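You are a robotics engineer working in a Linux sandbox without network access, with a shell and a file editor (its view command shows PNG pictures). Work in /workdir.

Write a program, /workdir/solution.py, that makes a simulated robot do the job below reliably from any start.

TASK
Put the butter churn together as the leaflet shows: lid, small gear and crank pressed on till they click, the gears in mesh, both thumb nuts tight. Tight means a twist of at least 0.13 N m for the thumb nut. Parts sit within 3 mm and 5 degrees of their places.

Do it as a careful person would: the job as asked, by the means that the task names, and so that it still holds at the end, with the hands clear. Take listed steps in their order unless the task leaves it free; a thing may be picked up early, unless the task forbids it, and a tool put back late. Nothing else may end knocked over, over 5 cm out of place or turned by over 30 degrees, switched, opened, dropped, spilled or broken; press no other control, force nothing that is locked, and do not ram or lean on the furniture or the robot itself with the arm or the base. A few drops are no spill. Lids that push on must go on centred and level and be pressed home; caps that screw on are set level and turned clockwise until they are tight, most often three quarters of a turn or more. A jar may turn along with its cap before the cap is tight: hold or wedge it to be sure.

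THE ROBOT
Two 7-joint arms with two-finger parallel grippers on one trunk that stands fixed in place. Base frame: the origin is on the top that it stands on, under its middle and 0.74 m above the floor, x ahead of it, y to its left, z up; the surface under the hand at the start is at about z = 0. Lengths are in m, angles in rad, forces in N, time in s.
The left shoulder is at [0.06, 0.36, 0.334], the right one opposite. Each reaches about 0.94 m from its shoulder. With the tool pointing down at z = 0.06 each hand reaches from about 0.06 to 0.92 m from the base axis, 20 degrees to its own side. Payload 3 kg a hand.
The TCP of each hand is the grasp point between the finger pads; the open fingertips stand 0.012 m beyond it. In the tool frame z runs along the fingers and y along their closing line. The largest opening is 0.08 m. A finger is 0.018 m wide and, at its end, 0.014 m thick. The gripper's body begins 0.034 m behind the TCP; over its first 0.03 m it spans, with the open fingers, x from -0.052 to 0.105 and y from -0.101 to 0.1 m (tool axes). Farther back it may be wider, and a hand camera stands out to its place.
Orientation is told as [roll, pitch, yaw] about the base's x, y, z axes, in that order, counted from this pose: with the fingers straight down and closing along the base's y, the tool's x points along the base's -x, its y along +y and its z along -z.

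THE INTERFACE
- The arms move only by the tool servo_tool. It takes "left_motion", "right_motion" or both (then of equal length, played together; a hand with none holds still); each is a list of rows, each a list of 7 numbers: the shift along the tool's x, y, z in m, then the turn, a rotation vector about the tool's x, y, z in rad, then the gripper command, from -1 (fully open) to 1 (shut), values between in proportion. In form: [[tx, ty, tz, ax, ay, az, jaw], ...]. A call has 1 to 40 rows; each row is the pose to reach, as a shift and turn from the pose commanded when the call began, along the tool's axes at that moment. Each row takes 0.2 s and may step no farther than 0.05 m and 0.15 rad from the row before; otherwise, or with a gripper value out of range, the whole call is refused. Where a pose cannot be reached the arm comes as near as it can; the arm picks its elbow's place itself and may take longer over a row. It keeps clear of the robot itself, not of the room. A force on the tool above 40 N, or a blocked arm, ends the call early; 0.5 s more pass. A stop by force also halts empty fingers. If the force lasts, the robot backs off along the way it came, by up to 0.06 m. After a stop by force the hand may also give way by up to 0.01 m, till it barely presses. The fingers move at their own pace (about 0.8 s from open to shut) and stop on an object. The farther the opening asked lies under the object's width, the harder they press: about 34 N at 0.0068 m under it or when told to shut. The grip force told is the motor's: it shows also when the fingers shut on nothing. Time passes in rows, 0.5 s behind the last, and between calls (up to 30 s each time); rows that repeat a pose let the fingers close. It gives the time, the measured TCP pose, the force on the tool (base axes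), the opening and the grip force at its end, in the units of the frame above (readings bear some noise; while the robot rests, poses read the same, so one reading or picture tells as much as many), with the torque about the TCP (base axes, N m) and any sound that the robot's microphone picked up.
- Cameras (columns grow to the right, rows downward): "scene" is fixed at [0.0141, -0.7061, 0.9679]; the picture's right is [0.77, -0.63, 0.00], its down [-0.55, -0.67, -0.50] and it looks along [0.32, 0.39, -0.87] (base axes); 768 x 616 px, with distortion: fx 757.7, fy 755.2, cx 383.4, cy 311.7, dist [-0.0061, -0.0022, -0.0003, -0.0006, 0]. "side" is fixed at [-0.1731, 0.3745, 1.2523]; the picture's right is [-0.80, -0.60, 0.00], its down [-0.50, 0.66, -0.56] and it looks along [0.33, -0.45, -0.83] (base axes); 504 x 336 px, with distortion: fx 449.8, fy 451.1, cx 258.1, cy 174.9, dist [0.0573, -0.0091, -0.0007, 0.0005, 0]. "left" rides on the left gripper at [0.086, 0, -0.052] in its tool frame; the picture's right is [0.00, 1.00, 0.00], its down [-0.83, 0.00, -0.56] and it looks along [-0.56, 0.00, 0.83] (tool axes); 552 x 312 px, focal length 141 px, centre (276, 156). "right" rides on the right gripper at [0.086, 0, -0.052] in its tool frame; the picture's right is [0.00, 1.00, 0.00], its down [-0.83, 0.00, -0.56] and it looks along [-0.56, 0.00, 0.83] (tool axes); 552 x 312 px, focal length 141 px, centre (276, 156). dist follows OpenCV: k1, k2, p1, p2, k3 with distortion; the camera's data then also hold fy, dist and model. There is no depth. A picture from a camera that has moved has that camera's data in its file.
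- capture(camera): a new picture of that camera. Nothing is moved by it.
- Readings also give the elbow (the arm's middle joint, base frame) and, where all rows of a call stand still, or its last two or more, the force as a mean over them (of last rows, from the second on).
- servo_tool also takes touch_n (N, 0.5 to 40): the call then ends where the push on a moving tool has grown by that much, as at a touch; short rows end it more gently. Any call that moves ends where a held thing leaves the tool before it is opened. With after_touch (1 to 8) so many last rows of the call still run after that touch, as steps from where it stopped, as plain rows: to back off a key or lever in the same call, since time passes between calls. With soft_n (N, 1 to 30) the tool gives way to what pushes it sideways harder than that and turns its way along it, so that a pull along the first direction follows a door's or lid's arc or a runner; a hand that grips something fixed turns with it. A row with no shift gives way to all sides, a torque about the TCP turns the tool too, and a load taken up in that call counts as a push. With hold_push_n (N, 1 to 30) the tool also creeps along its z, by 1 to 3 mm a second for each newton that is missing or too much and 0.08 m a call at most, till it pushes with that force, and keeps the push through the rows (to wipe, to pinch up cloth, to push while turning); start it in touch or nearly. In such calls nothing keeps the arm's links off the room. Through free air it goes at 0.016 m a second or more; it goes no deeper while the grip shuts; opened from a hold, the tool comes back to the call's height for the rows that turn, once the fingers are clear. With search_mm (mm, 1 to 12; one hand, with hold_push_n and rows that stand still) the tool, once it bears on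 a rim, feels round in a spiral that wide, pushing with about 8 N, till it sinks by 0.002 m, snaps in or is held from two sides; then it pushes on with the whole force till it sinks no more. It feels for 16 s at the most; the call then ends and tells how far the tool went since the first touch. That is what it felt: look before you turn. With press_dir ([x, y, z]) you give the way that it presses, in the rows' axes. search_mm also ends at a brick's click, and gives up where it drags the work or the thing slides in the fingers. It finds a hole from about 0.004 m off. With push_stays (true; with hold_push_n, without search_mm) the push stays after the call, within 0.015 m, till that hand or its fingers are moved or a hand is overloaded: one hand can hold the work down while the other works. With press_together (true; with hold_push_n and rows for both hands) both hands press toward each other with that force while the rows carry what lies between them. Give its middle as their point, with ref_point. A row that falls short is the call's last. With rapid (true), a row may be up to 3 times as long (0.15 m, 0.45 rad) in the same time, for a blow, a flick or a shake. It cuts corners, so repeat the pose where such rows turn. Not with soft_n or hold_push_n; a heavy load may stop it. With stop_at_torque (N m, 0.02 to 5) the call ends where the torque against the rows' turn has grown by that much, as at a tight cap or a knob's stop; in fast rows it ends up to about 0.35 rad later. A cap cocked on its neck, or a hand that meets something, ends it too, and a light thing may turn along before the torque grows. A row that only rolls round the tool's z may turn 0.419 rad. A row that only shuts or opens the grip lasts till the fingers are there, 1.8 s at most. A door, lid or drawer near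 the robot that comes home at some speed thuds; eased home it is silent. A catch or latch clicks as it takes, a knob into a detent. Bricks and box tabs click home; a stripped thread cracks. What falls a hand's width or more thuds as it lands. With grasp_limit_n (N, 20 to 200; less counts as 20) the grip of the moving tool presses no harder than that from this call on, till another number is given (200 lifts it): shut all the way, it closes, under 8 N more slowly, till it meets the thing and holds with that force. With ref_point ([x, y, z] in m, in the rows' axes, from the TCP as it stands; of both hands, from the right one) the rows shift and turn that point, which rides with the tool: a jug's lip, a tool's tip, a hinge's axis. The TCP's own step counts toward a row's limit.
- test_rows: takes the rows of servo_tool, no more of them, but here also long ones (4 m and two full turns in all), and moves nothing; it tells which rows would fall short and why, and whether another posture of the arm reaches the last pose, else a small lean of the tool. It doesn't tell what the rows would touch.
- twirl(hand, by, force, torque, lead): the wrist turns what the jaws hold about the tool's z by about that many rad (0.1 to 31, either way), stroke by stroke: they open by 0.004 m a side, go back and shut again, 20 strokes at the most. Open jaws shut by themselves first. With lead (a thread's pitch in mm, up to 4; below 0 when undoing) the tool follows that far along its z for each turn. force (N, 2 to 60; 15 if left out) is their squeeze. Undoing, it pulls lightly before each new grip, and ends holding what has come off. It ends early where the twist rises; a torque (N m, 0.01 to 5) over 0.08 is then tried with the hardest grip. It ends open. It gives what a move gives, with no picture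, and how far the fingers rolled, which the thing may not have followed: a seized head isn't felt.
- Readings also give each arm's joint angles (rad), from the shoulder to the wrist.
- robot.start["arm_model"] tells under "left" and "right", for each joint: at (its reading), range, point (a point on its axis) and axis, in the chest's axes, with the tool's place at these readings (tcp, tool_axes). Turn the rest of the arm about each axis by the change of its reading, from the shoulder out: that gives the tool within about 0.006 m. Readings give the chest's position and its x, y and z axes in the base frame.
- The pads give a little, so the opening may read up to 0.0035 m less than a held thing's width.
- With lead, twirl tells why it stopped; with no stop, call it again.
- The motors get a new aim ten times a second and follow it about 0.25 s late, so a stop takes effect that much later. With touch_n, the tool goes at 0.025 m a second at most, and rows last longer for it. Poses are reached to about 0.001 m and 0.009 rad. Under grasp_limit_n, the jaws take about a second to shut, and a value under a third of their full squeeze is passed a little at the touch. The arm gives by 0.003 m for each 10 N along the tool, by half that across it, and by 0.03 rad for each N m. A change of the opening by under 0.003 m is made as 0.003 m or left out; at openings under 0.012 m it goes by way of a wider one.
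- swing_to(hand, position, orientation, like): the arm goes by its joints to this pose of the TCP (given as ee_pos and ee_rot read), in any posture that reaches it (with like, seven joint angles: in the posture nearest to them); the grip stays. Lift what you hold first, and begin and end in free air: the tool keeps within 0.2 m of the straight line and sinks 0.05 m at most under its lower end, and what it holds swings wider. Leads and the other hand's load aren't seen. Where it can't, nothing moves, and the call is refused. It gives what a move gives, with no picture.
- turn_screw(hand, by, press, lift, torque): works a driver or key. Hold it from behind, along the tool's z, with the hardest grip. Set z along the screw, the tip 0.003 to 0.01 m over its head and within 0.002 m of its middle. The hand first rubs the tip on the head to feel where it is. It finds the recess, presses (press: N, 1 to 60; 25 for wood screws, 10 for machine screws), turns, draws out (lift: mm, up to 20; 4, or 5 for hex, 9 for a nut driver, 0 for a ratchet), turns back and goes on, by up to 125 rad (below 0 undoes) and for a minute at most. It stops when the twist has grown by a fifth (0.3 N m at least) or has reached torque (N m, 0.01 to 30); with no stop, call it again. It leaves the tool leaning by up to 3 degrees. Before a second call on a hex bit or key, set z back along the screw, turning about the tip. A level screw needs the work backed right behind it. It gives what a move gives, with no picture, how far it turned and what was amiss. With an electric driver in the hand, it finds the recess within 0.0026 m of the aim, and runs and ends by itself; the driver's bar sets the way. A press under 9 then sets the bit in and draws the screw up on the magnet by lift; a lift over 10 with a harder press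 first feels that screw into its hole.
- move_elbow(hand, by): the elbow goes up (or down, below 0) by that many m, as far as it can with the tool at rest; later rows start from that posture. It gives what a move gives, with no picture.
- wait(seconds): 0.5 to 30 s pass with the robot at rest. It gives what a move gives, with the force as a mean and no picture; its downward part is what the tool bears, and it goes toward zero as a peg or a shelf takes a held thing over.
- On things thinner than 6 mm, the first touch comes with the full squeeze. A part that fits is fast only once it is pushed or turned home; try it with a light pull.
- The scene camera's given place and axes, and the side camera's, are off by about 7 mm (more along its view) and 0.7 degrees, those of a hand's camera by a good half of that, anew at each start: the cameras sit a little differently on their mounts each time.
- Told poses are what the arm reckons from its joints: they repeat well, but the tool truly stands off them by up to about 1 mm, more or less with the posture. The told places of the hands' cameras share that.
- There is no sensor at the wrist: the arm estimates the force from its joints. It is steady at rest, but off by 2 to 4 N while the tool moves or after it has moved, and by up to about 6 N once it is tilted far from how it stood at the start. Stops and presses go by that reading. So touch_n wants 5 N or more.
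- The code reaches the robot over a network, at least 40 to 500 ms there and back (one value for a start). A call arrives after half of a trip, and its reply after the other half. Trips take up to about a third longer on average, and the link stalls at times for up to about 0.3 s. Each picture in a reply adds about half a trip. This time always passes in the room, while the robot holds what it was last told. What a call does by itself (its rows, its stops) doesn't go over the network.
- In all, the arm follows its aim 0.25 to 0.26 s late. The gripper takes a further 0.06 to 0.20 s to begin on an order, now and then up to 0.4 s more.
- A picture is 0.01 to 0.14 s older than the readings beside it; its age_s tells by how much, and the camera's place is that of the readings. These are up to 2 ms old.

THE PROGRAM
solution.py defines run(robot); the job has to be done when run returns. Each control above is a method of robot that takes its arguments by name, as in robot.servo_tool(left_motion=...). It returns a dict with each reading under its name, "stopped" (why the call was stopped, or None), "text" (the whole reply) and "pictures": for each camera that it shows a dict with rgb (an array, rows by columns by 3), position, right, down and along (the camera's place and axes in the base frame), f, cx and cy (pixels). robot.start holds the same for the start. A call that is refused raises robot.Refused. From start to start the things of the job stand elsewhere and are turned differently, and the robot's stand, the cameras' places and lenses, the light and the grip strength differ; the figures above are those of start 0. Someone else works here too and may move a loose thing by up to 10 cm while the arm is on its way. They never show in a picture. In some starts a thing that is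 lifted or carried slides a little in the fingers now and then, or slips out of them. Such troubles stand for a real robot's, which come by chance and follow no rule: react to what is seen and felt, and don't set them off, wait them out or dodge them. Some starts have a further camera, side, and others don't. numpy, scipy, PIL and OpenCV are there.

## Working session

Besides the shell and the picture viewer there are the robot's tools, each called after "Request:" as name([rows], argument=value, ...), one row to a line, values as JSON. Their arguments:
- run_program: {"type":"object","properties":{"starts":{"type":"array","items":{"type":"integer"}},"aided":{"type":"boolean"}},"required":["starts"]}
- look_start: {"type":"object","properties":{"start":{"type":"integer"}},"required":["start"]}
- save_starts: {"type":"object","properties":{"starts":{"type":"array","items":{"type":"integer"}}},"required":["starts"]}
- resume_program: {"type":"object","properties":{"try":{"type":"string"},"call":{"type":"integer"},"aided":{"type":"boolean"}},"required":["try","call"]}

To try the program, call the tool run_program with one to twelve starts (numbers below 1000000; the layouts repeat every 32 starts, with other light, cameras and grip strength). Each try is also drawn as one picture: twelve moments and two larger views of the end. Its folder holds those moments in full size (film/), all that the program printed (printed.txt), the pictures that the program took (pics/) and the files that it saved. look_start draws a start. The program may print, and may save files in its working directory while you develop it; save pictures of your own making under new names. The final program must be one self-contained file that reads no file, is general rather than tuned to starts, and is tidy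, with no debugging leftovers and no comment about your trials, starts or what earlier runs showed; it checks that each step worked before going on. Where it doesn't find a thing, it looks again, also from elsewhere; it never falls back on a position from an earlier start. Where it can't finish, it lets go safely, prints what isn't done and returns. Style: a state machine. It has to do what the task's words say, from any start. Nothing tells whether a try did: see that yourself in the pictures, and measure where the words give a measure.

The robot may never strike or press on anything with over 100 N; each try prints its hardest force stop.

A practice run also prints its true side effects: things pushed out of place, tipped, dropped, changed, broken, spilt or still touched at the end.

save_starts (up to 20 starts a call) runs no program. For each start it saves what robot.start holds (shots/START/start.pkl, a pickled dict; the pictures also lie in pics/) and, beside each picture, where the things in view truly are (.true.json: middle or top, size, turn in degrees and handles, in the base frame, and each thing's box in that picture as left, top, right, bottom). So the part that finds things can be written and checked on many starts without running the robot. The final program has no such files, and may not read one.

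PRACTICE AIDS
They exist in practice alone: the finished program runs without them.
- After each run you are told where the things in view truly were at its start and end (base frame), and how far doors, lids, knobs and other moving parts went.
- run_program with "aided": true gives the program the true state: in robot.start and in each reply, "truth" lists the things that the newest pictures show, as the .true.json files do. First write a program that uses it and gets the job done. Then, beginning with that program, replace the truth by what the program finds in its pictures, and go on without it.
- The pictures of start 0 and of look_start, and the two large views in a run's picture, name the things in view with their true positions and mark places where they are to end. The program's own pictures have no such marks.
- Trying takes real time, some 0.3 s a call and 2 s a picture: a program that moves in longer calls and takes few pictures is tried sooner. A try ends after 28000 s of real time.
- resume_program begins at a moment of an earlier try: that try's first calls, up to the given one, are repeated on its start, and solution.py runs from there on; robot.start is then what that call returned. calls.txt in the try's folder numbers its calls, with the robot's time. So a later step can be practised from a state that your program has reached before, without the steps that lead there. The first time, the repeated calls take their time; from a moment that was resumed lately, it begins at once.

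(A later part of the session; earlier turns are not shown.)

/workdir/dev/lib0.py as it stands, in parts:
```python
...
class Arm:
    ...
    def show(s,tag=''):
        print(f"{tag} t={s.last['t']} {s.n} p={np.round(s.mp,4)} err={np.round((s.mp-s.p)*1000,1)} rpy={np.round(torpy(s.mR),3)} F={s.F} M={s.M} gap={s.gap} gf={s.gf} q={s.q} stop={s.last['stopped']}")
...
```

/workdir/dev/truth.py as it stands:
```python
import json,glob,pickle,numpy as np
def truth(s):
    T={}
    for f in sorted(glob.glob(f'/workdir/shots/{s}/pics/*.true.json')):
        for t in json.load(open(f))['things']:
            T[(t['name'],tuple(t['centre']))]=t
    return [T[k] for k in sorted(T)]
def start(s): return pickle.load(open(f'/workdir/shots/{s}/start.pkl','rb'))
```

View /workdir/dev/m.png

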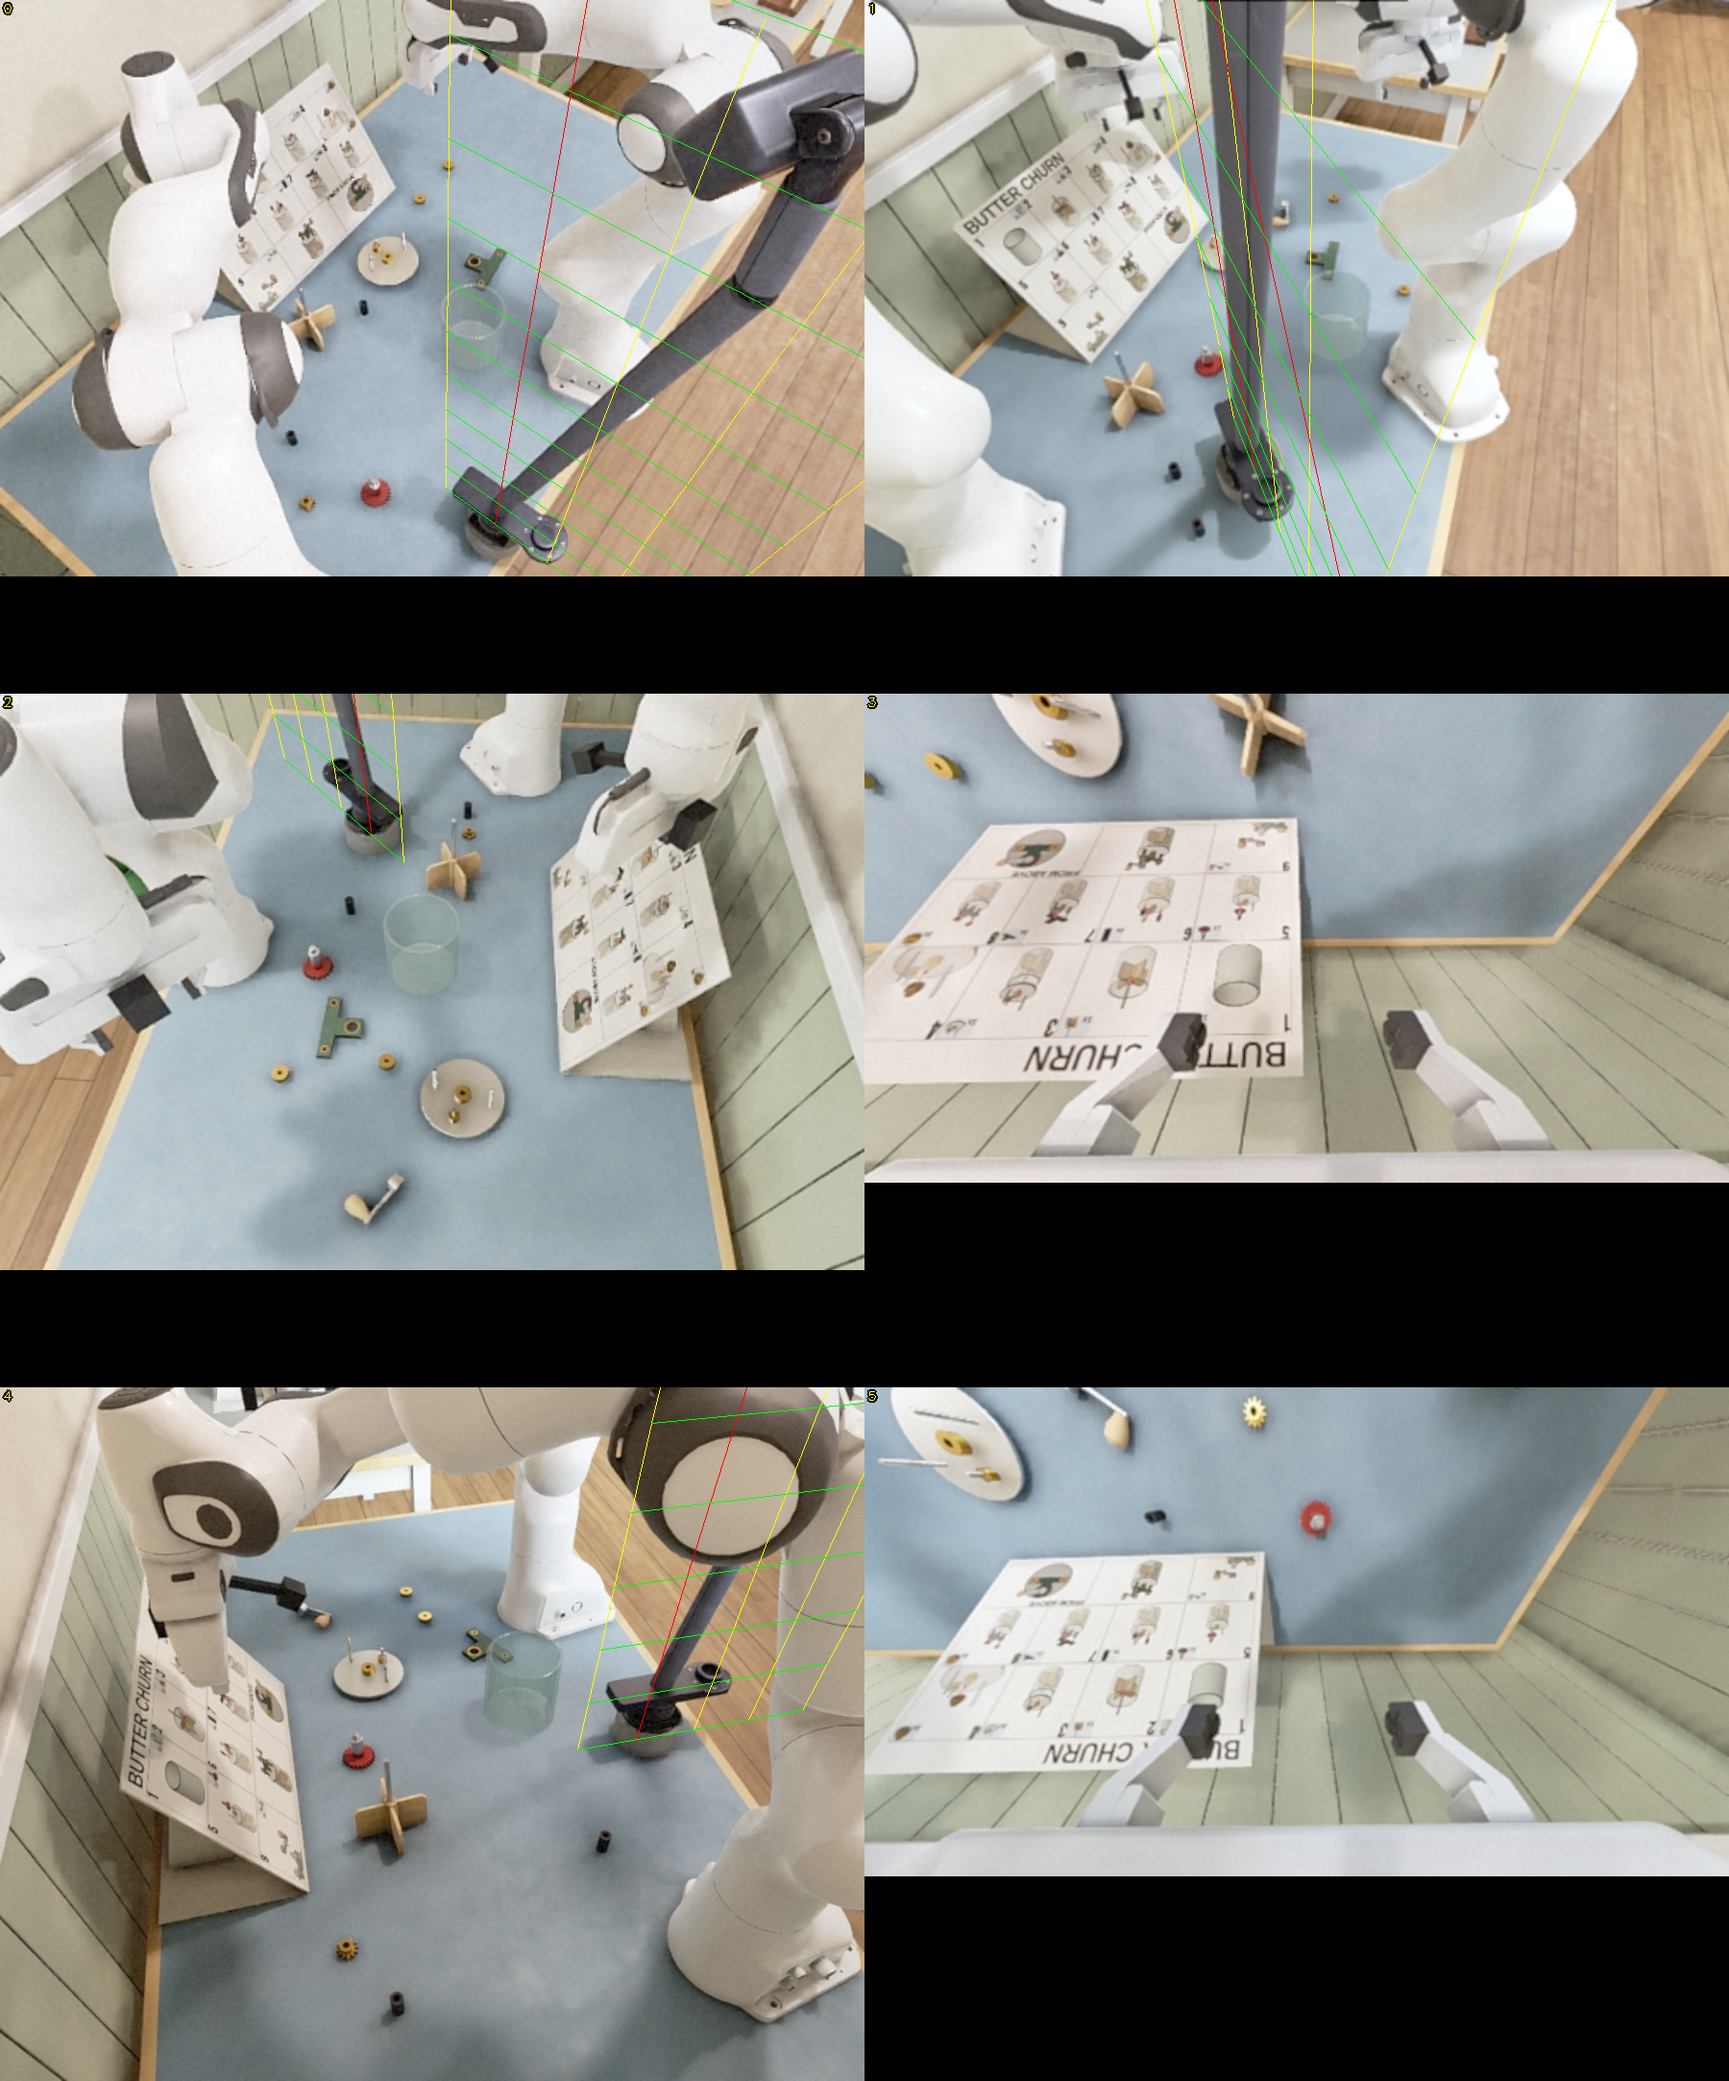

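```bash
cd /workdir; cat > src/a_head.py <<'E'
"""Puts the butter churn together with two arms, from what their cameras show.

Lengths are in metres, angles in radians, poses are 4 x 4 matrices in the base frame.
The tables of shapes are written in millimetres.
"""
from dataclasses import dataclass, field
from enum import Enum, auto

import cv2
import numpy as np
from scipy.optimize import least_squares
from scipy.spatial.transform import Rotation

MM = 1e-3
DEG = np.pi / 180


class Trouble(Exception):
    """A step did not work out; the state machine decides what to do about it."""


# ---------------------------------------------------------------- poses

def shift(x=0.0, y=0.0, z=0.0):
    pose = np.eye(4)
    pose[:3, 3] = x, y, z
    return pose


def turn(x=0.0, y=0.0, z=0.0):
    pose = np.eye(4)
    pose[:3, :3] = Rotation.from_rotvec([x, y, z]).as_matrix()
    return pose


def inverse(pose):
    return np.linalg.inv(pose)


def apply(pose, points):
    return np.asarray(points) @ pose[:3, :3].T + pose[:3, 3]


def rotvec(pose):
    return Rotation.from_matrix(pose[..., :3, :3]).as_rotvec()


def heading(pose):
    return np.arctan2(pose[1, 0], pose[0, 0])


def wrap(angle):
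    return (angle + np.pi) % (2 * np.pi) - np.pi


def length(vectors):
    return np.linalg.norm(vectors, axis=-1)


def unit(vectors):
    return vectors / np.maximum(length(vectors), 1e-12)[..., None]


def beads(start, end, radius, count):
    """A row of spheres (x, y, z, radius)."""
    return np.c_[np.linspace(start, end, count), np.full(count, radius)]


DOWN = turn(y=np.pi)

E
cat > src/b_shapes.py <<'E'

# ---------------------------------------------------------------- shapes

def _outside(*excess):
    """Signed distance from how far a point exceeds each of a solid's bounds."""
    excess = np.stack(excess)
    return np.sqrt((np.maximum(excess, 0) ** 2).sum(0)) + np.minimum(excess.max(0), 0)


class Round:
    """An upright cylinder or cone."""

    def __init__(self, radius, bottom, top, x=0.0, y=0.0, top_radius=None, colour=None, outline="bst"):
        self.x, self.y, self.bottom, self.top = x * MM, y * MM, bottom * MM, top * MM
        self.radii = np.array([radius, radius if top_radius is None else top_radius]) * MM
        self.colour, self.outline = colour, outline

    def distance(self, p):
        radius = np.interp(p[..., 2], [self.bottom, self.top], self.radii)
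        return _outside(np.hypot(p[..., 0] - self.x, p[..., 1] - self.y) - radius,
                        np.maximum(self.bottom - p[..., 2], p[..., 2] - self.top))

    def spheres(self):
        radius, half = self.radii.max(), (self.top - self.bottom) / 2
        count = int(np.ceil(half / radius))
        return beads((self.x, self.y, self.bottom + half / count), (self.x, self.y, self.top - half / count),
                     radius, count)


class Block:
    """A box along its part's axes."""

    def __init__(self, xs, ys, zs, colour=None, outline="bst"):
        self.low, self.high = np.array([xs, ys, zs]).T * MM
        self.colour, self.outline = colour, outline

    def distance(self, p):
        return _outside(*np.moveaxis(np.maximum(self.low - p, p - self.high), -1, 0))

    def spheres(self):
        size = self.high - self.low
        radius = np.sort(size)[1] / 2
        reach = (size / 2 - radius) * (size == size.max())
        middle = (self.low + self.high) / 2
        return beads(middle - reach, middle + reach, radius, int(np.ceil(size.max() / radius / 2)))


def distance_to(solids, pose, points):
    local = apply(inverse(pose), points)
    return np.min([solid.distance(local) for solid in solids], axis=0)

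E
cat > src/c_kin.py <<'E'

# ---------------------------------------------------------------- the robot's body

def hand_spheres(opening):
    """Spheres that fill the gripper, in the tool's frame; the fingers come first."""
    half = opening / MM / 2
    fingers = [beads((-3, side * (half + y), z), (3, side * (half + y), z), radius, 2)
               for side in (-1, 1) for y, z, radius in ((7, 5, 7), (8, -5, 7), (14, -16, 9), (16, -27, 9))]
    body = [beads((x, -91, -44), (x, 91, -44), 10, 14) for x in (-11, 11)]
    body += [beads((0, -77, -62), (0, 77, -62), 26, 7), beads((0, -72, -82), (0, 72, -82), 31, 5),
             beads((-34, 0, -63), (-34, 0, -85), 21, 2), beads((93, 0, -63), (93, 0, -63), 27, 1),
             beads((40, 0, -98), (68, 0, -80), 14, 2), beads((-58, 0, -125), (-58, 0, -125), 33, 1),
             beads((0, 0, -135), (0, 0, -240), 50, 4)]
    return np.vstack(fingers + body) * MM


FINGER_SPHERES = 16
MAST = np.vstack([beads((0, 0, 15), (0, 0, 40), 50, 2), beads((-95, 0, 75), (58, 0, 75), 32, 7),
                  beads((0, 0, 90), (-170, 0, 620), 28, 18), beads((-170, 0, 620), (-170, 0, 780), 35, 5),
                  beads((-170, 0, 820), (-90, 0, 820), 70, 2)]) * MM
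PEDESTAL = [Round(82, 0, 90), Round(62, 90, 333), Block((-155, 0), (-97, 97), (0, 60)),
            Round(70, 0, 120, x=-45)]


class Chain:
    """Forward and inverse kinematics of one arm, for many postures at once."""

    def __init__(self, model, chest):
        self.rest = np.array(model["at"])
        self.axes = unit(np.array(model["axis"]))
        self.points = np.array(model["point"]) + chest
        self.low, self.high = np.array(model["range"]).T
        self.tcp = shift(*(np.array(model["tcp"]) + chest))
        self.tcp[:3, :3] = Rotation.from_matrix(np.array(model["tool_axes"]).T).as_matrix()
        self.foot = shift(*self.points[0, :2])
        self.sense = np.sign(self.axes[0, 2])
        shoulder, upper, elbow, wrist = self.points[[1, 2, 3, 4]]
        forearm = self.axes[4] * ((wrist - elbow) @ self.axes[4])
        across = self.axes[[1, 3, 5]]
        rows = [(1, beads(shoulder - 0.07 * across[0], shoulder + 0.07 * across[0], 0.062, 3)),
                (1, beads(0.7 * shoulder + 0.3 * upper, 0.2 * shoulder + 0.8 * upper, 0.062, 4)),
                (2, beads(elbow - 0.06 * across[1], elbow + 0.06 * across[1], 0.06, 3)),
                (3, beads(wrist - 0.8 * forearm, wrist - 0.55 * forearm, 0.062, 3)),
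                (4, beads(wrist - 0.4 * forearm + 0.06 * across[2], wrist + 0.075 * across[2], 0.052, 4)),
                (5, beads(wrist, wrist, 0.06, 1))]
        self.link_of = np.concatenate([[link] * len(spheres) for link, spheres in rows])
        self.link_spheres = np.vstack([spheres for _, spheres in rows])

    def links(self, postures):
        """How each link has moved from its place in the model: postures x 7 x 4 x 4."""
        angles = np.atleast_2d(postures) - self.rest
        steps = np.tile(np.eye(4), angles.shape + (1, 1))
        turns = Rotation.from_rotvec((angles[..., None] * self.axes).reshape(-1, 3)).as_matrix()
        steps[..., :3, :3] = turns.reshape(-1, 7, 3, 3)
        steps[..., :3, 3] = self.points - np.einsum("nkij,kj->nki", steps[..., :3, :3], self.points)
        for k in range(1, 7):
            steps[:, k] = steps[:, k - 1] @ steps[:, k]
        return steps

    def tool(self, postures):
        return self.links(postures)[:, 6] @ self.tcp

    def spheres(self, postures, carried):
        """Centres and radii of the links' spheres, then of those carried in the tool's frame."""
        rest = np.vstack([self.link_spheres[:, :3], apply(self.tcp, carried[:, :3])])
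        moves = self.links(postures)[:, np.r_[self.link_of, [6] * len(carried)]]
        centres = np.einsum("nkij,kj->nki", moves[..., :3, :3], rest) + moves[..., :3, 3]
        return centres, np.r_[self.link_spheres[:, 3], carried[:, 3]]

    def guess(self, targets, swivel):
        """Elbow-up postures that point the arm at the targets."""
        flange = targets[:, :3, 3] - 0.2 * targets[:, :3, 2] - self.foot[:3, 3]
        bearing = np.arctan2(flange[:, 1], flange[:, 0])
        far = np.clip((np.hypot(flange[:, 0], flange[:, 1]) - 0.3) / 0.45, 0, 1)
        roll = wrap(np.arctan2(-targets[:, 0, 1], targets[:, 1, 1]) - bearing)
        zero = np.zeros(len(targets))
        return np.stack([self.sense * bearing - swivel, far - 0.2, zero + swivel, 2.8 - 1.7 * far, zero,
                         0.6 + 0.4 * far, -self.sense * roll], axis=1)

    def solve(self, targets, postures):
        """Postures near the given ones, with the same third joint, that reach the targets; and which do."""
        postures = np.array(np.broadcast_to(postures, (len(targets), 7)))
        free = [0, 1, 3, 4, 5, 6]
        for _ in range(14):
            links = self.links(postures)
            tool = links[:, 6] @ self.tcp
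            error = np.c_[targets[:, :3, 3] - tool[:, :3, 3],
                          0.25 * rotvec(targets[:, :3, :3] @ tool[:, :3, :3].transpose(0, 2, 1))]
            if np.abs(error).max() < 1e-4:
                break
            axes = np.einsum("nkij,kj->nki", links[..., :3, :3], self.axes)
            points = np.einsum("nkij,kj->nki", links[..., :3, :3], self.points) + links[..., :3, 3]
            jacobian = np.concatenate([np.cross(axes, tool[:, None, :3, 3] - points), 0.25 * axes], 2)[:, free]
            step = np.linalg.solve(jacobian @ jacobian.transpose(0, 2, 1) + 3e-4 * np.eye(6),
                                   jacobian @ error[..., None])[..., 0]
            postures[:, free] += step / np.maximum(1, np.abs(step).max(1, keepdims=True) / 0.6)
            postures[:, :6] = np.clip(postures[:, :6], self.low[:6], self.high[:6])
        middle = (self.low[6] + self.high[6]) / 2
        postures[:, 6] = middle + wrap(postures[:, 6] - middle)
        return postures, length(error) < 1e-3

    def slack(self, postures):
        """How far the joint nearest to its end is from it."""
        return np.minimum(postures - self.low, self.high - postures).min(-1)

E
cat > dev/t4.py <<'E'
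import sys; sys.path.insert(0,'/workdir/dev')
from truth import *
exec(''.join(open('/workdir/src/'+f).read() for f in ('a_head.py','b_shapes.py','c_kin.py')))
import time
np.set_printoptions(precision=2,suppress=True,linewidth=200)
st=start(28)
for n in ('left','right'):
    c=Chain(st['arm_model'][n],np.array(st['chest position']))
    for lean in (0,30,-30,55):
      print(n,lean)
      for rel in (0,90,180,-90):
        rs=np.arange(0.1,0.92,0.04)
        T=np.array([c.foot@turn(z=0.3)@shift(r,0,0.02)@turn(z=rel*DEG)@turn(y=lean*DEG)@DOWN for r in rs])
        t=time.time(); q,ok=c.solve(T,c.guess(T,0.0)); ok&=c.slack(q)>0.08
        print('   ',rel,''.join('#' if o else '.' for o in ok),rs[ok][[0,-1]] if ok.any() else '',q[ok][0] if ok.any() else '',round(time.time()-t,3))
E
python3 dev/t4.py
```

```text
left 0
    0 ......############... [0.34 0.78] [-0.3   0.3   0.    2.85 -0.   -0.01 -0.  ] 0.01
    90 ......############... [0.34 0.78] [-0.3   0.3   0.    2.85 -0.   -0.01  1.57] 0.009
    180 ......############... [0.34 0.78] [-0.3   0.3   0.    2.85 -0.   -0.01 -3.14] 0.009
    -90 ......############... [0.34 0.78] [-0.3   0.3   0.    2.85 -0.   -0.01 -1.57] 0.008
left 30
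    0 ...############...... [0.22 0.66] [-0.3   0.22  0.    2.88 -0.    0.56 -0.  ] 0.008
    90 ...###############... [0.22 0.78] [-0.42  0.2   0.    2.95  1.46  0.52 -0.01] 0.008
    180 ...........#########. [0.54 0.86] [-0.3   0.65  0.    2.44 -0.   -0.47 -3.14] 0.007
    -90 ...###############... [0.22 0.78] [-0.18  0.2   0.    2.95 -1.46  0.52  0.01] 0.008
left -30
    0 ...........#########. [0.54 0.86] [-0.3   0.65  0.    2.44 -0.   -0.47  0.  ] 0.008
    90 ...#####.........#... [0.22 0.78] [-0.18  0.2   0.    2.95 -1.46  0.52 -3.13] 0.009
    180 ...############...... [0.22 0.66] [-0.3   0.22  0.    2.88 -0.    0.56 -3.14] 0.008
    -90 ...###############... [0.22 0.78] [-0.42  0.2   0.    2.95  1.46  0.52 -3.15] 0.008
left 55
    0 #############........ [0.1  0.58] [-0.3   0.35  0.    2.92 -0.    0.83 -0.  ] 0.008
    90 ..###############.... [0.18 0.74] [-0.86  0.36  0.    2.9   1.09  0.9  -0.13] 0.009
    180 ..................##. [0.82 0.86] [-0.3   1.27  0.    1.31 -0.   -0.4  -3.14] 0.009
    -90 ..###############.... [0.18 0.74] [ 0.26  0.36  0.    2.9  -1.09  0.9   0.12] 0.009
right 0
    0 ......############... [0.34 0.78] [ 0.3   0.3   0.    2.85  0.   -0.01 -0.  ] 0.009
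    90 ......############... [0.34 0.78] [ 0.3   0.3   0.    2.85  0.   -0.01 -1.57] 0.009
    180 ......############... [0.34 0.78] [ 0.3   0.3   0.    2.85  0.   -0.01 -3.14] 0.008
    -90 ......############... [0.34 0.78] [ 0.3   0.3   0.    2.85  0.   -0.01  1.57] 0.008
right 30
    0 ...############...... [0.22 0.66] [ 0.3   0.22  0.    2.88 -0.    0.56  0.  ] 0.007
    90 ...###############... [0.22 0.78] [ 0.42  0.2   0.    2.95 -1.46  0.52  0.01] 0.007
    180 ...........#########. [0.54 0.86] [ 0.3   0.65  0.    2.43  0.   -0.47 -3.14] 0.008
    -90 ...###############... [0.22 0.78] [ 0.18  0.2   0.    2.95  1.46  0.52 -0.01] 0.009
right -30
    0 ...........#########. [0.54 0.86] [ 0.3   0.65  0.    2.43  0.   -0.47 -0.  ] 0.009
    90 ...###############... [0.22 0.78] [ 0.18  0.2   0.    2.95  1.46  0.52 -3.15] 0.007
    180 ...############...... [0.22 0.66] [ 0.3   0.22  0.    2.88 -0.    0.56 -3.14] 0.008
    -90 ...#####.........#... [0.22 0.78] [ 0.42  0.2   0.    2.95 -1.46  0.52 -3.13] 0.007
right 55
    0 #############........ [0.1  0.58] [ 0.3   0.35  0.    2.92 -0.    0.83  0.  ] 0.006
    90 ..###############.... [0.18 0.74] [ 0.86  0.36  0.    2.9  -1.09  0.9   0.13] 0.008
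    180 ..................##. [0.82 0.86] [ 0.3   1.27  0.    1.31  0.   -0.4  -3.14] 0.009
    -90 ..###############.... [0.18 0.74] [-0.26  0.36  0.    2.9   1.09  0.9  -0.13] 0.009
```

```bash
cd /workdir; cat > dev/ex10.py <<'E'
import pickle,time
def rd(r,n): return shift(*r[n+'_ee_pos'])@np.block([[Rotation.from_euler('xyz',r[n+'_ee_rot']).as_matrix(),np.zeros((3,1))],[np.array([[0,0,0,1.]])]])@DOWN
def row(a,b,j): d=inverse(a)@b; return [float(x) for x in (*d[:3,3],*rotvec(d),j)]
def run(robot):
    st=robot.start; t0=time.time()
    C={n:Chain(st['arm_model'][n],np.array(st['chest position'])) for n in ('left','right')}
    rng=np.random.default_rng(int(st['left_ee_pos'][0]*1e4))
    def swing(n,T,sw=0.0):
        q,ok=C[n].solve(T[None],C[n].guess(T[None],sw)); t=last[0]['t']; q0=np.array(last[0][n+'_joint angles'])
        try:
            r=robot.swing_to(hand=n,position=[float(x) for x in T[:3,3]],orientation=[float(x) for x in Rotation.from_matrix((T@DOWN)[:3,:3]).as_euler('xyz')],like=[float(x) for x in q[0]])
        except robot.Refused as e: print('refused',e); return
        last[0]=r; print(n,ok,'dt',round(r['t']-t,2),'dq',np.round(q[0]-q0,2),'off',np.round(r[n+'_joint angles']-q[0],3),np.round((rd(r,n)-T)[:3,3]*1e3,1),r['stopped'],r['text'].split('\n')[-1][:150])
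    last=[st]
    P=lambda x,y,z,yaw=0,lean=0: shift(x,y,z)@turn(z=yaw*DEG)@turn(y=lean*DEG)@DOWN
    swing('right',P(0.3,-0.65,0.35,-50))
    swing('left',P(0.35,0.1,0.3,-30))
    swing('left',P(0.35,0.1,0.3,170))
    swing('left',P(0.35,-0.2,0.25,-90,30))
    swing('left',P(0.35,-0.2,0.22,-90,30))
    swing('left',P(0.35,0.1,0.3,-60),0.5)
    swing('left',P(0.35,0.1,0.3,-60),0.0)
    print('real',time.time()-t0)
    data=[]
    H=hand_spheres(0.08)
    for n,other in (('left','right'),('right','left')):
        if n=='right':
            swing('left',P(0.45,0.4,0.35,0)); swing('right',P(0.4,-0.3,0.3,0))
        cur=rd(last[0],n); k=0
        for it in range(40):
            N=200
            if n=='left': xy=np.where(rng.random((N,1))<0.6,rng.uniform([-0.08,-0.2],[0.22,0.2],(N,2)),rng.uniform([0,-0.45],[0.32,-0.12],(N,2)))
            else: xy=rng.uniform([0.0,-0.65],[0.36,0.1],(N,2))
            T=np.array([P(x,y,rng.choice([0.018,0.018,0.03,0.1,0.2]),rng.uniform(-180,180),rng.choice([0,0,-15,20,35])) for x,y in xy])
            q,ok=C[n].solve(T,C[n].guess(T,0.0)); ok&=C[n].slack(q)>0.08
            c,r=C[n].spheres(q,H)
            d1=(length(c[:,:,None]-MAST[:,:3])-MAST[:,3]-r[:,None]).min((1,2))
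            d2=(distance_to(PEDESTAL,C[other].foot,c)-r).min(1)
            d3=(distance_to(PEDESTAL,C[n].foot,c[:,13:])-r[13:]).min(1)
            d=np.minimum(np.minimum(d1,d2),d3)
            for i in np.where(ok&(d>-0.005)&(d<0.05))[0]:
                res=robot.test_rows(**{n+'_motion':[row(cur,shift(z=0.2)@T[i],-1),row(cur,T[i],-1)]})
                data.append((n,T[i],q[i],last[0][other+'_joint angles'],res['text'],d1[i],d2[i],d3[i])); k+=1
                if k>=45: break
            if k>=45: break
    pickle.dump(data,open('data.pkl','wb')); print('real',time.time()-t0,time.time())
E
cat src/a_head.py src/b_shapes.py src/c_kin.py dev/ex10.py > solution.py
```

```text
(no output)
```

Request:
run_program(starts=[5,12,19,28])

```text
start 5: the program ran to its end; ended at 30 s after 99 calls; force stops 0; side effects: none; picture: runs/015_start5/film.png
truly, at the start (base frame, m): butter churn jar middle [0.407, 0.064, 0.063], turned -89.0 degrees; maple paddle middle [0.569, 0.386, 0.074], turned 27.0 degrees; large gear middle [0.215, -0.001, 0.029], turned -126.0 degrees; gear bridge middle [0.334, -0.079, 0.005], turned -100.0 degrees; black sleeve middle [0.508, 0.196, 0.016], turned 23.0 degrees; black sleeve middle [0.349, 0.488, 0.016], turned 116.0 degrees; butter churn lid middle [0.46, -0.142, 0.034], turned 82.0 degrees; small gear middle [0.246, 0.066, 0.008], turned -179.0 degrees; thumb nut middle [0.503, 0.024, 0.007], turned -111.0 degrees; thumb nut middle [0.453, -0.243, 0.007], turned 11.0 degrees; butter churn crank middle [0.298, -0.214, 0.012], turned 24.0 degrees; butter churn leaflet middle [0.668, 0.061, 0.133], turned -91.0 degrees
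truly, at the end (base frame, m): butter churn jar middle [0.407, 0.064, 0.063], turned -89.0 degrees; maple paddle middle [0.569, 0.386, 0.074], turned 27.0 degrees; large gear middle [0.215, -0.001, 0.029], turned -126.0 degrees; gear bridge middle [0.334, -0.079, 0.005], turned -100.0 degrees; black sleeve middle [0.508, 0.196, 0.016], turned 23.0 degrees; black sleeve middle [0.349, 0.488, 0.016], turned 116.0 degrees; butter churn lid middle [0.46, -0.142, 0.034], turned 82.0 degrees; small gear middle [0.246, 0.066, 0.008], turned -179.0 degrees; thumb nut middle [0.503, 0.024, 0.007], turned -111.0 degrees; thumb nut middle [0.453, -0.243, 0.007], turned 11.0 degrees; butter churn crank middle [0.298, -0.214, 0.012], turned 24.0 degrees
right [ True] dt 2.6 dq [-1.03 -0.38 -0.1   0.38 -0.02  0.   -0.25] off [-0.006 -0.002  0.003  0.002  0.003 -0.    -0.008] [-0.8 -0.1  0.6] None chest axes: [[1.0, -0.0001, 0.0], [0.0001, 1.0, 0.0], [0.0, 0.0, 1.0]]
left [ True] dt 1.8 dq [ 0.62 -0.35 -0.1   0.3  -0.01  0.04  0.  ] off [-0.022 -0.     0.021  0.     0.012  0.002 -0.006] [-0.4  0.1 -0.1] None chest axes: [[1.0, 0.0, 0.0], [0.0, 1.0, 0.0], [0.0, 0.0, 1.0]]
left [ True] dt 4.5 dq [ 0.02  0.   -0.02 -0.   -0.01 -0.   -2.79] off [ 0.02   0.002 -0.019  0.    -0.01  -0.002  0.01 ] [ 0.  -0.1 -0.6] None chest axes: [[1.0, 0.0, 0.0], [0.0, 1.0, 0.0], [0.0, 0.0, 1.0]]
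left [ True] dt 3.7 dq [ 0.41  1.1   0.02 -1.33 -0.19  0.71  2.19] off [-0.014  0.001  0.021 -0.003 -0.011  0.003  0.005] [-0.5  0.3 -0.3] None chest axes: [[1.0, 0.0, 0.0], [0.0, 1.0, 0.0], [0.0, 0.0, 1.0]]
left [ True] dt 0.9 dq [ 0.01  0.02 -0.02  0.04  0.01 -0.06  0.01] off [-0.019  0.002  0.024 -0.005 -0.014  0.004  0.004] [ 0.4 -0.1  0.7] None chest axes: [[1.0, 0.0, 0.0], [0.0, 1.0, 0.0], [0.0, 0.0, 1.0]]
left [ True] dt 2.9 dq [-0.93 -1.19  0.48  1.29  0.5  -0.62 -0.17] off [ 0.024  0.006 -0.022  0.    -0.015 -0.003  0.013] [0.  0.1 0. ] None chest axes: [[1.0, 0.0001, 0.0], [-0.0001, 1.0, 0.0], [0.0, 0.0, 1.0]]
left [ True] dt 1.5 dq [ 0.49  0.05 -0.48  0.01 -0.26 -0.03  0.21] off [-0.014 -0.     0.014  0.     0.003 -0.    -0.002] [ 0.3  0.3 -0.3] None chest axes: [[1.0, 0.0, 0.0], [0.0, 1.0, 0.0], [0.0, 0.0, 1.0]]
real 24.76677894592285
left [ True] dt 5.5 dq [-0.82 -0.05 -0.01 -0.1  -0.    0.14  0.22] off [ 0.005  0.004 -0.003 -0.004 -0.003  0.004  0.004] [ 0.2  0.1 -0.3] None chest axes: [[1.0, 0.0001, 0.0], [-0.0001, 1.0, 0.0], [0.0, 0.0, 1.0]]
right [ True] dt 2.5 dq [ 1.06 -0.06 -0.    0.18 -0.   -0.11  0.19] off [-0.007 -0.     0.009 -0.     0.007 -0.001 -0.006] [0.  0.8 0.2] None chest axes: [[1.0, 0.0001, 0.0], [-0.0001, 1.0, 0.0], [0.0, 0.0, 1.0]]
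real 62.56718182563782 1798460228.2635062

start 12: the program ran to its end; ended at 38 s after 99 calls; force stops 0; side effects: none; picture: runs/015_start12/film.png
truly, at the start (base frame, m): butter churn jar middle [0.397, 0.008, 0.063], turned -100.0 degrees; maple paddle middle [0.389, 0.42, 0.074], turned 13.0 degrees; large gear middle [0.416, 0.169, 0.029], turned 64.0 degrees; gear bridge middle [0.309, -0.171, 0.005], turned -86.0 degrees; black sleeve middle [0.494, -0.011, 0.016], turned -102.0 degrees; black sleeve middle [0.219, 0.093, 0.016], turned 57.0 degrees; butter churn lid middle [0.432, -0.156, 0.034], turned 96.0 degrees; small gear middle [0.279, 0.026, 0.008], turned 156.0 degrees; thumb nut middle [0.298, -0.286, 0.007], turned -154.0 degrees; thumb nut middle [0.398, -0.332, 0.007], turned 60.0 degrees; butter churn crank middle [0.162, -0.063, 0.012], turned 157.0 degrees; butter churn leaflet middle [0.629, 0.085, 0.133], turned -89.0 degrees
truly, at the end (base frame, m): butter churn jar middle [0.397, 0.008, 0.063], turned -100.0 degrees; maple paddle middle [0.389, 0.42, 0.074], turned 13.0 degrees; large gear middle [0.416, 0.169, 0.029], turned 64.0 degrees; gear bridge middle [0.309, -0.171, 0.005], turned -86.0 degrees; black sleeve middle [0.494, -0.011, 0.016], turned -102.0 degrees; black sleeve middle [0.219, 0.093, 0.016], turned 57.0 degrees; butter churn lid middle [0.432, -0.156, 0.034], turned 96.0 degrees; small gear middle [0.279, 0.026, 0.008], turned 156.0 degrees; thumb nut middle [0.298, -0.286, 0.007], turned -154.0 degrees; thumb nut middle [0.398, -0.332, 0.007], turned 60.0 degrees; butter churn crank middle [0.162, -0.063, 0.012], turned 157.0 degrees; butter churn leaflet middle [0.629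, 0.085, 0.133], turned -89.0 degrees
right [ True] dt 2.6 dq [-0.99 -0.12 -0.09  0.13 -0.04 -0.01 -0.18] off [-0.004  0.     0.003 -0.    -0.     0.001  0.005] [-0.5 -0.1 -0.3] None chest axes: [[1.0, -0.0001, 0.0], [0.0001, 1.0, 0.0], [0.0, 0.0, 1.0]]
left [ True] dt 1.7 dq [ 0.53 -0.37 -0.08  0.52 -0.01 -0.15 -0.07] off [-0.022 -0.001  0.023  0.001  0.01   0.    -0.006] [-0.1 -0.1  0.1] None chest axes: [[1.0, 0.0001, 0.0], [-0.0001, 1.0, 0.0], [0.0, 0.0, 1.0]]
left [ True] dt 4.6 dq [ 0.02  0.   -0.02 -0.   -0.01 -0.   -2.79] off [ 0.018 -0.002 -0.016  0.003 -0.01  -0.002  0.009] [-0.3 -0.2 -0.3] None chest axes: [[1.0, 0.0, 0.0], [0.0, 1.0, 0.0], [0.0, 0.0, 1.0]]
left [ True] dt 3.8 dq [ 0.41  1.11  0.02 -1.33 -0.19  0.71  2.19] off [-0.007 -0.002  0.01   0.002 -0.006  0.001  0.003] [-0.1  0.3  0. ] None chest axes: [[1.0, 0.0, 0.0], [0.0, 1.0, 0.0], [0.0, 0.0, 1.0]]
left [ True] dt 1.0 dq [ 0.01  0.03 -0.01  0.04  0.01 -0.06  0.01] off [-0.012 -0.     0.016 -0.003 -0.007  0.004  0.004] [ 0.3 -0.1  0.7] None chest axes: [[1.0, 0.0, 0.0], [0.0, 1.0, 0.0], [0.0, 0.0, 1.0]]
left [ True] dt 2.9 dq [-0.93 -1.19  0.48  1.29  0.49 -0.62 -0.17] off [ 0.023  0.009 -0.024  0.001 -0.01  -0.001  0.009] [ 0.5  0.3 -0.2] None chest axes: [[1.0, 0.0001, 0.0], [-0.0001, 1.0, 0.0], [0.0, 0.0, 1.0]]
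left [ True] dt 1.7 dq [ 0.49  0.05 -0.48  0.01 -0.27 -0.03  0.22] off [-0.014 -0.001  0.012  0.001  0.009  0.002 -0.007] [ 0.   0.3 -0.2] None chest axes: [[1.0, 0.0, 0.0], [0.0, 1.0, 0.0], [0.0, 0.0, 1.0]]
real 21.035141468048096
left [ True] dt 9.4 dq [-0.82 -0.04 -0.01 -0.1  -0.01  0.14  0.22] off [ 0.001 -0.002 -0.003  0.001  0.    -0.002 -0.003] [-0.1  0.6  0.3] None chest axes: [[1.0, 0.0001, 0.0], [-0.0001, 1.0, 0.0], [0.0, 0.0, 1.0]]
right [ True] dt 2.7 dq [ 1.06 -0.06 -0.    0.18  0.   -0.12  0.18] off [-0.006 -0.001  0.007 -0.001  0.007  0.003 -0.005] [-0.2  0.   0.1] None chest axes: [[1.0, 0.0001, 0.0], [-0.0001, 1.0, 0.0], [0.0, 0.0, 1.0]]
real 69.92935538291931 1798460235.403278

start 19: the program ran to its end; ended at 28 s after 99 calls; force stops 0; side effects: none; picture: runs/015_start19/film.png
truly, at the start (base frame, m): butter churn jar middle [0.414, 0.015, 0.063], turned 6.0 degrees; maple paddle middle [0.265, 0.018, 0.074], turned -176.0 degrees; large gear middle [0.331, 0.407, 0.029], turned -98.0 degrees; gear bridge middle [0.223, -0.169, 0.005], turned -80.0 degrees; black sleeve middle [0.131, 0.18, 0.016], turned -42.0 degrees; black sleeve middle [0.46, 0.117, 0.016], turned -52.0 degrees; butter churn lid middle [0.385, -0.208, 0.034], turned -85.0 degrees; small gear middle [0.356, 0.198, 0.008], turned -58.0 degrees; thumb nut middle [0.332, -0.375, 0.007], turned 32.0 degrees; thumb nut middle [0.116, -0.217, 0.007], turned 53.0 degrees; butter churn crank middle [0.427, -0.362, 0.012], turned -42.0 degrees; butter churn leaflet middle [0.613, -0.022, 0.133], turned -88.0 degrees
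truly, at the end (base frame, m): butter churn jar middle [0.414, 0.015, 0.063], turned 6.0 degrees; maple paddle middle [0.265, 0.018, 0.074], turned -176.0 degrees; large gear middle [0.331, 0.407, 0.029], turned -98.0 degrees; gear bridge middle [0.223, -0.169, 0.005], turned -80.0 degrees; black sleeve middle [0.131, 0.18, 0.016], turned -42.0 degrees; black sleeve middle [0.46, 0.117, 0.016], turned -52.0 degrees; butter churn lid middle [0.385, -0.208, 0.034], turned -85.0 degrees; small gear middle [0.356, 0.198, 0.008], turned -58.0 degrees; thumb nut middle [0.332, -0.375, 0.007], turned 32.0 degrees; thumb nut middle [0.116, -0.217, 0.007], turned 53.0 degrees; butter churn crank middle [0.427, -0.362, 0.012], turned -42.0 degrees; butter churn leaflet middle [0.613, -0.022, 0.133], turned -88.0 degrees
right [ True] dt 2.5 dq [-1.02 -0.28 -0.15  0.1  -0.05  0.17 -0.26] off [-0.004  0.002  0.003 -0.001  0.002  0.003 -0.003] [-0.3 -0.2 -0.1] None chest axes: [[1.0, -0.0002, 0.0], [0.0002, 1.0, 0.0], [0.0, 0.0, 1.0]]
left [ True] dt 1.4 dq [ 0.47 -0.36 -0.09  0.32 -0.01  0.05 -0.14] off [-0.021 -0.001  0.023  0.001  0.007 -0.002 -0.005] [-0.1 -0.3  0.1] None chest axes: [[1.0, 0.0001, 0.0], [-0.0001, 1.0, 0.0], [0.0, 0.0, 1.0]]
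left [ True] dt 4.5 dq [ 0.02  0.   -0.02 -0.   -0.01  0.   -2.79] off [ 0.032 -0.001 -0.03   0.003 -0.016 -0.004  0.012] [-0.1 -0.3 -0.3] None chest axes: [[1.0, 0.0, 0.0], [0.0, 1.0, 0.0], [0.0, 0.0, 1.0]]
left [ True] dt 3.8 dq [ 0.4   1.11  0.03 -1.33 -0.19  0.71  2.19] off [-0.011  0.001  0.016  0.    -0.009  0.     0.005] [ 0.2  0.1 -0.6] None chest axes: [[1.0, 0.0, 0.0], [0.0, 1.0, 0.0], [0.0, 0.0, 1.0]]
left [ True] dt 0.8 dq [ 0.01  0.02 -0.02  0.04  0.01 -0.06  0.01] off [-0.013  0.002  0.021 -0.002 -0.012  0.004  0.006] [-0.4 -0.5 -0.1] None chest axes: [[1.0, 0.0, 0.0], [0.0, 1.0, 0.0], [0.0, 0.0, 1.0]]
left [ True] dt 2.9 dq [-0.93 -1.19  0.48  1.29  0.49 -0.62 -0.18] off [ 0.024  0.005 -0.024  0.001 -0.012 -0.005  0.005] [0.1 0.1 0.5] None chest axes: [[1.0, 0.0001, 0.0], [-0.0001, 1.0, 0.0], [0.0, 0.0, 1.0]]
left [ True] dt 1.5 dq [ 0.49  0.06 -0.48  0.01 -0.27 -0.03  0.22] off [-0.015 -0.002  0.016  0.003  0.005 -0.004 -0.002] [-0.2  0.5  0.3] None chest axes: [[1.0, -0.0001, 0.0], [0.0001, 1.0, 0.0], [0.0, 0.0, 1.0]]
real 20.5048565864563
left [ True] dt 5.2 dq [-0.82 -0.04 -0.02 -0.1  -0.01  0.15  0.22] off [ 0.006 -0.    -0.007  0.    -0.002  0.002  0.004] [-0.5 -0.1  0.2] None chest axes: [[1.0, 0.0001, 0.0], [-0.0001, 1.0, 0.0], [0.0, 0.0, 1.0]]
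right [ True] dt 2.5 dq [ 1.06 -0.06 -0.    0.18 -0.   -0.12  0.18] off [-0.008  0.003  0.01  -0.002  0.003  0.005 -0.003] [0.2 0.  0.2] None chest axes: [[1.0, 0.0, 0.0], [0.0, 1.0, 0.0], [0.0, 0.0, 1.0]]
real 55.781076431274414 1798460220.3627133

start 28: the program ran to its end; ended at 37 s after 99 calls; force stops 0; side effects: none; picture: runs/015_start28/film.png
truly, at the start (base frame, m): butter churn jar middle [0.237, -0.006, 0.063], turned -173.0 degrees; maple paddle middle [0.312, 0.494, 0.074], turned 115.0 degrees; large gear middle [0.494, 0.283, 0.029], turned 149.0 degrees; gear bridge middle [0.21, -0.154, 0.005], turned -66.0 degrees; black sleeve middle [0.488, 0.05, 0.016], turned -161.0 degrees; black sleeve middle [0.102, 0.024, 0.016], turned -124.0 degrees; butter churn lid middle [0.406, -0.167, 0.034], turned -61.0 degrees; small gear middle [0.379, 0.205, 0.008], turned 114.0 degrees; thumb nut middle [0.298, -0.294, 0.007], turned 51.0 degrees; thumb nut middle [0.23, -0.285, 0.007], turned 145.0 degrees; butter churn crank middle [0.376, 0.013, 0.012], turned 56.0 degrees; butter churn leaflet middle [0.643, -0.007, 0.133], turned -89.0 degrees
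truly, at the end (base frame, m): butter churn jar middle [0.237, -0.006, 0.063], turned -173.0 degrees; maple paddle middle [0.312, 0.494, 0.074], turned 115.0 degrees; large gear middle [0.494, 0.283, 0.029], turned 149.0 degrees; gear bridge middle [0.21, -0.154, 0.005], turned -66.0 degrees; black sleeve middle [0.488, 0.05, 0.016], turned -161.0 degrees; black sleeve middle [0.102, 0.024, 0.016], turned -124.0 degrees; butter churn lid middle [0.406, -0.167, 0.034], turned -61.0 degrees; small gear middle [0.379, 0.205, 0.008], turned 114.0 degrees; thumb nut middle [0.298, -0.294, 0.007], turned 51.0 degrees; thumb nut middle [0.23, -0.285, 0.007], turned 145.0 degrees; butter churn crank middle [0.376, 0.013, 0.012], turned 56.0 degrees; butter churn leaflet middle [0.643, -0.007, 0.133], turned -89.0 degrees
right [ True] dt 2.7 dq [-1.03 -0.6  -0.09  0.62  0.01 -0.02 -0.24] off [-0.009  0.005  0.007 -0.004  0.005  0.002 -0.005] [ 0.  -0.3 -0.3] None chest axes: [[1.0, -0.0001, 0.0], [0.0001, 1.0, 0.0], [0.0, 0.0, 1.0]]
left [ True] dt 1.8 dq [ 0.62 -0.28 -0.1   0.34 -0.02 -0.05  0.  ] off [-0.024 -0.001  0.026  0.     0.009 -0.002 -0.005] [-0.5  0.   0.6] None chest axes: [[1.0, 0.0, 0.0], [0.0, 1.0, 0.0], [0.0, 0.0, 1.0]]
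left [ True] dt 4.6 dq [ 0.02  0.   -0.03 -0.   -0.01  0.   -2.79] off [ 0.011  0.002 -0.01   0.    -0.005 -0.     0.006] [-0.4  0.1  0.1] None chest axes: [[1.0, 0.0, 0.0], [0.0, 1.0, 0.0], [0.0, 0.0, 1.0]]
left [ True] dt 3.8 dq [ 0.42  1.1   0.01 -1.33 -0.2   0.71  2.2 ] off [-0.007 -0.001  0.01  -0.    -0.002 -0.002  0.003] [-0.3 -0.4 -0.5] None chest axes: [[1.0, 0.0, 0.0], [0.0, 1.0, 0.0], [0.0, 0.0, 1.0]]
left [ True] dt 0.9 dq [ 0.01  0.02 -0.01  0.04  0.   -0.06  0.01] off [-0.01   0.     0.014 -0.001 -0.007 -0.001  0.003] [-0.4 -0.3 -0.2] None chest axes: [[1.0, 0.0, 0.0], [0.0, 1.0, 0.0], [0.0, 0.0, 1.0]]
left [ True] dt 3.0 dq [-0.94 -1.19  0.49  1.28  0.49 -0.61 -0.17] off [ 0.023  0.006 -0.022 -0.    -0.016 -0.003  0.015] [0.1 0.2 0.2] None chest axes: [[1.0, 0.0001, 0.0], [-0.0001, 1.0, 0.0], [0.0, 0.0, 1.0]]
left [ True] dt 1.6 dq [ 0.49  0.05 -0.48  0.01 -0.26 -0.03  0.21] off [-0.015  0.002  0.014 -0.001  0.007  0.002 -0.006] [ 0.2  0.  -0.4] None chest axes: [[1.0, 0.0, 0.0], [0.0, 1.0, 0.0], [0.0, 0.0, 1.0]]
real 20.856434106826782
left [ True] dt 9.2 dq [-0.82 -0.05 -0.01 -0.1  -0.01  0.14  0.22] off [-0.    -0.002 -0.002  0.001  0.002 -0.002 -0.003] [-0.4  0.3 -0.4] None chest axes: [[1.0, 0.0001, 0.0], [-0.0001, 1.0, 0.0], [0.0, 0.0, 1.0]]
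right [ True] dt 2.5 dq [ 1.06 -0.06 -0.01  0.18 -0.   -0.12  0.19] off [-0.011 -0.001  0.01  -0.001  0.005  0.002 -0.002] [-0.4 -0.1  0.2] None chest axes: [[1.0, 0.0001, 0.0], [-0.0001, 1.0, 0.0], [0.0, 0.0, 1.0]]
real 67.9035713672638 1798460230.7605968
```

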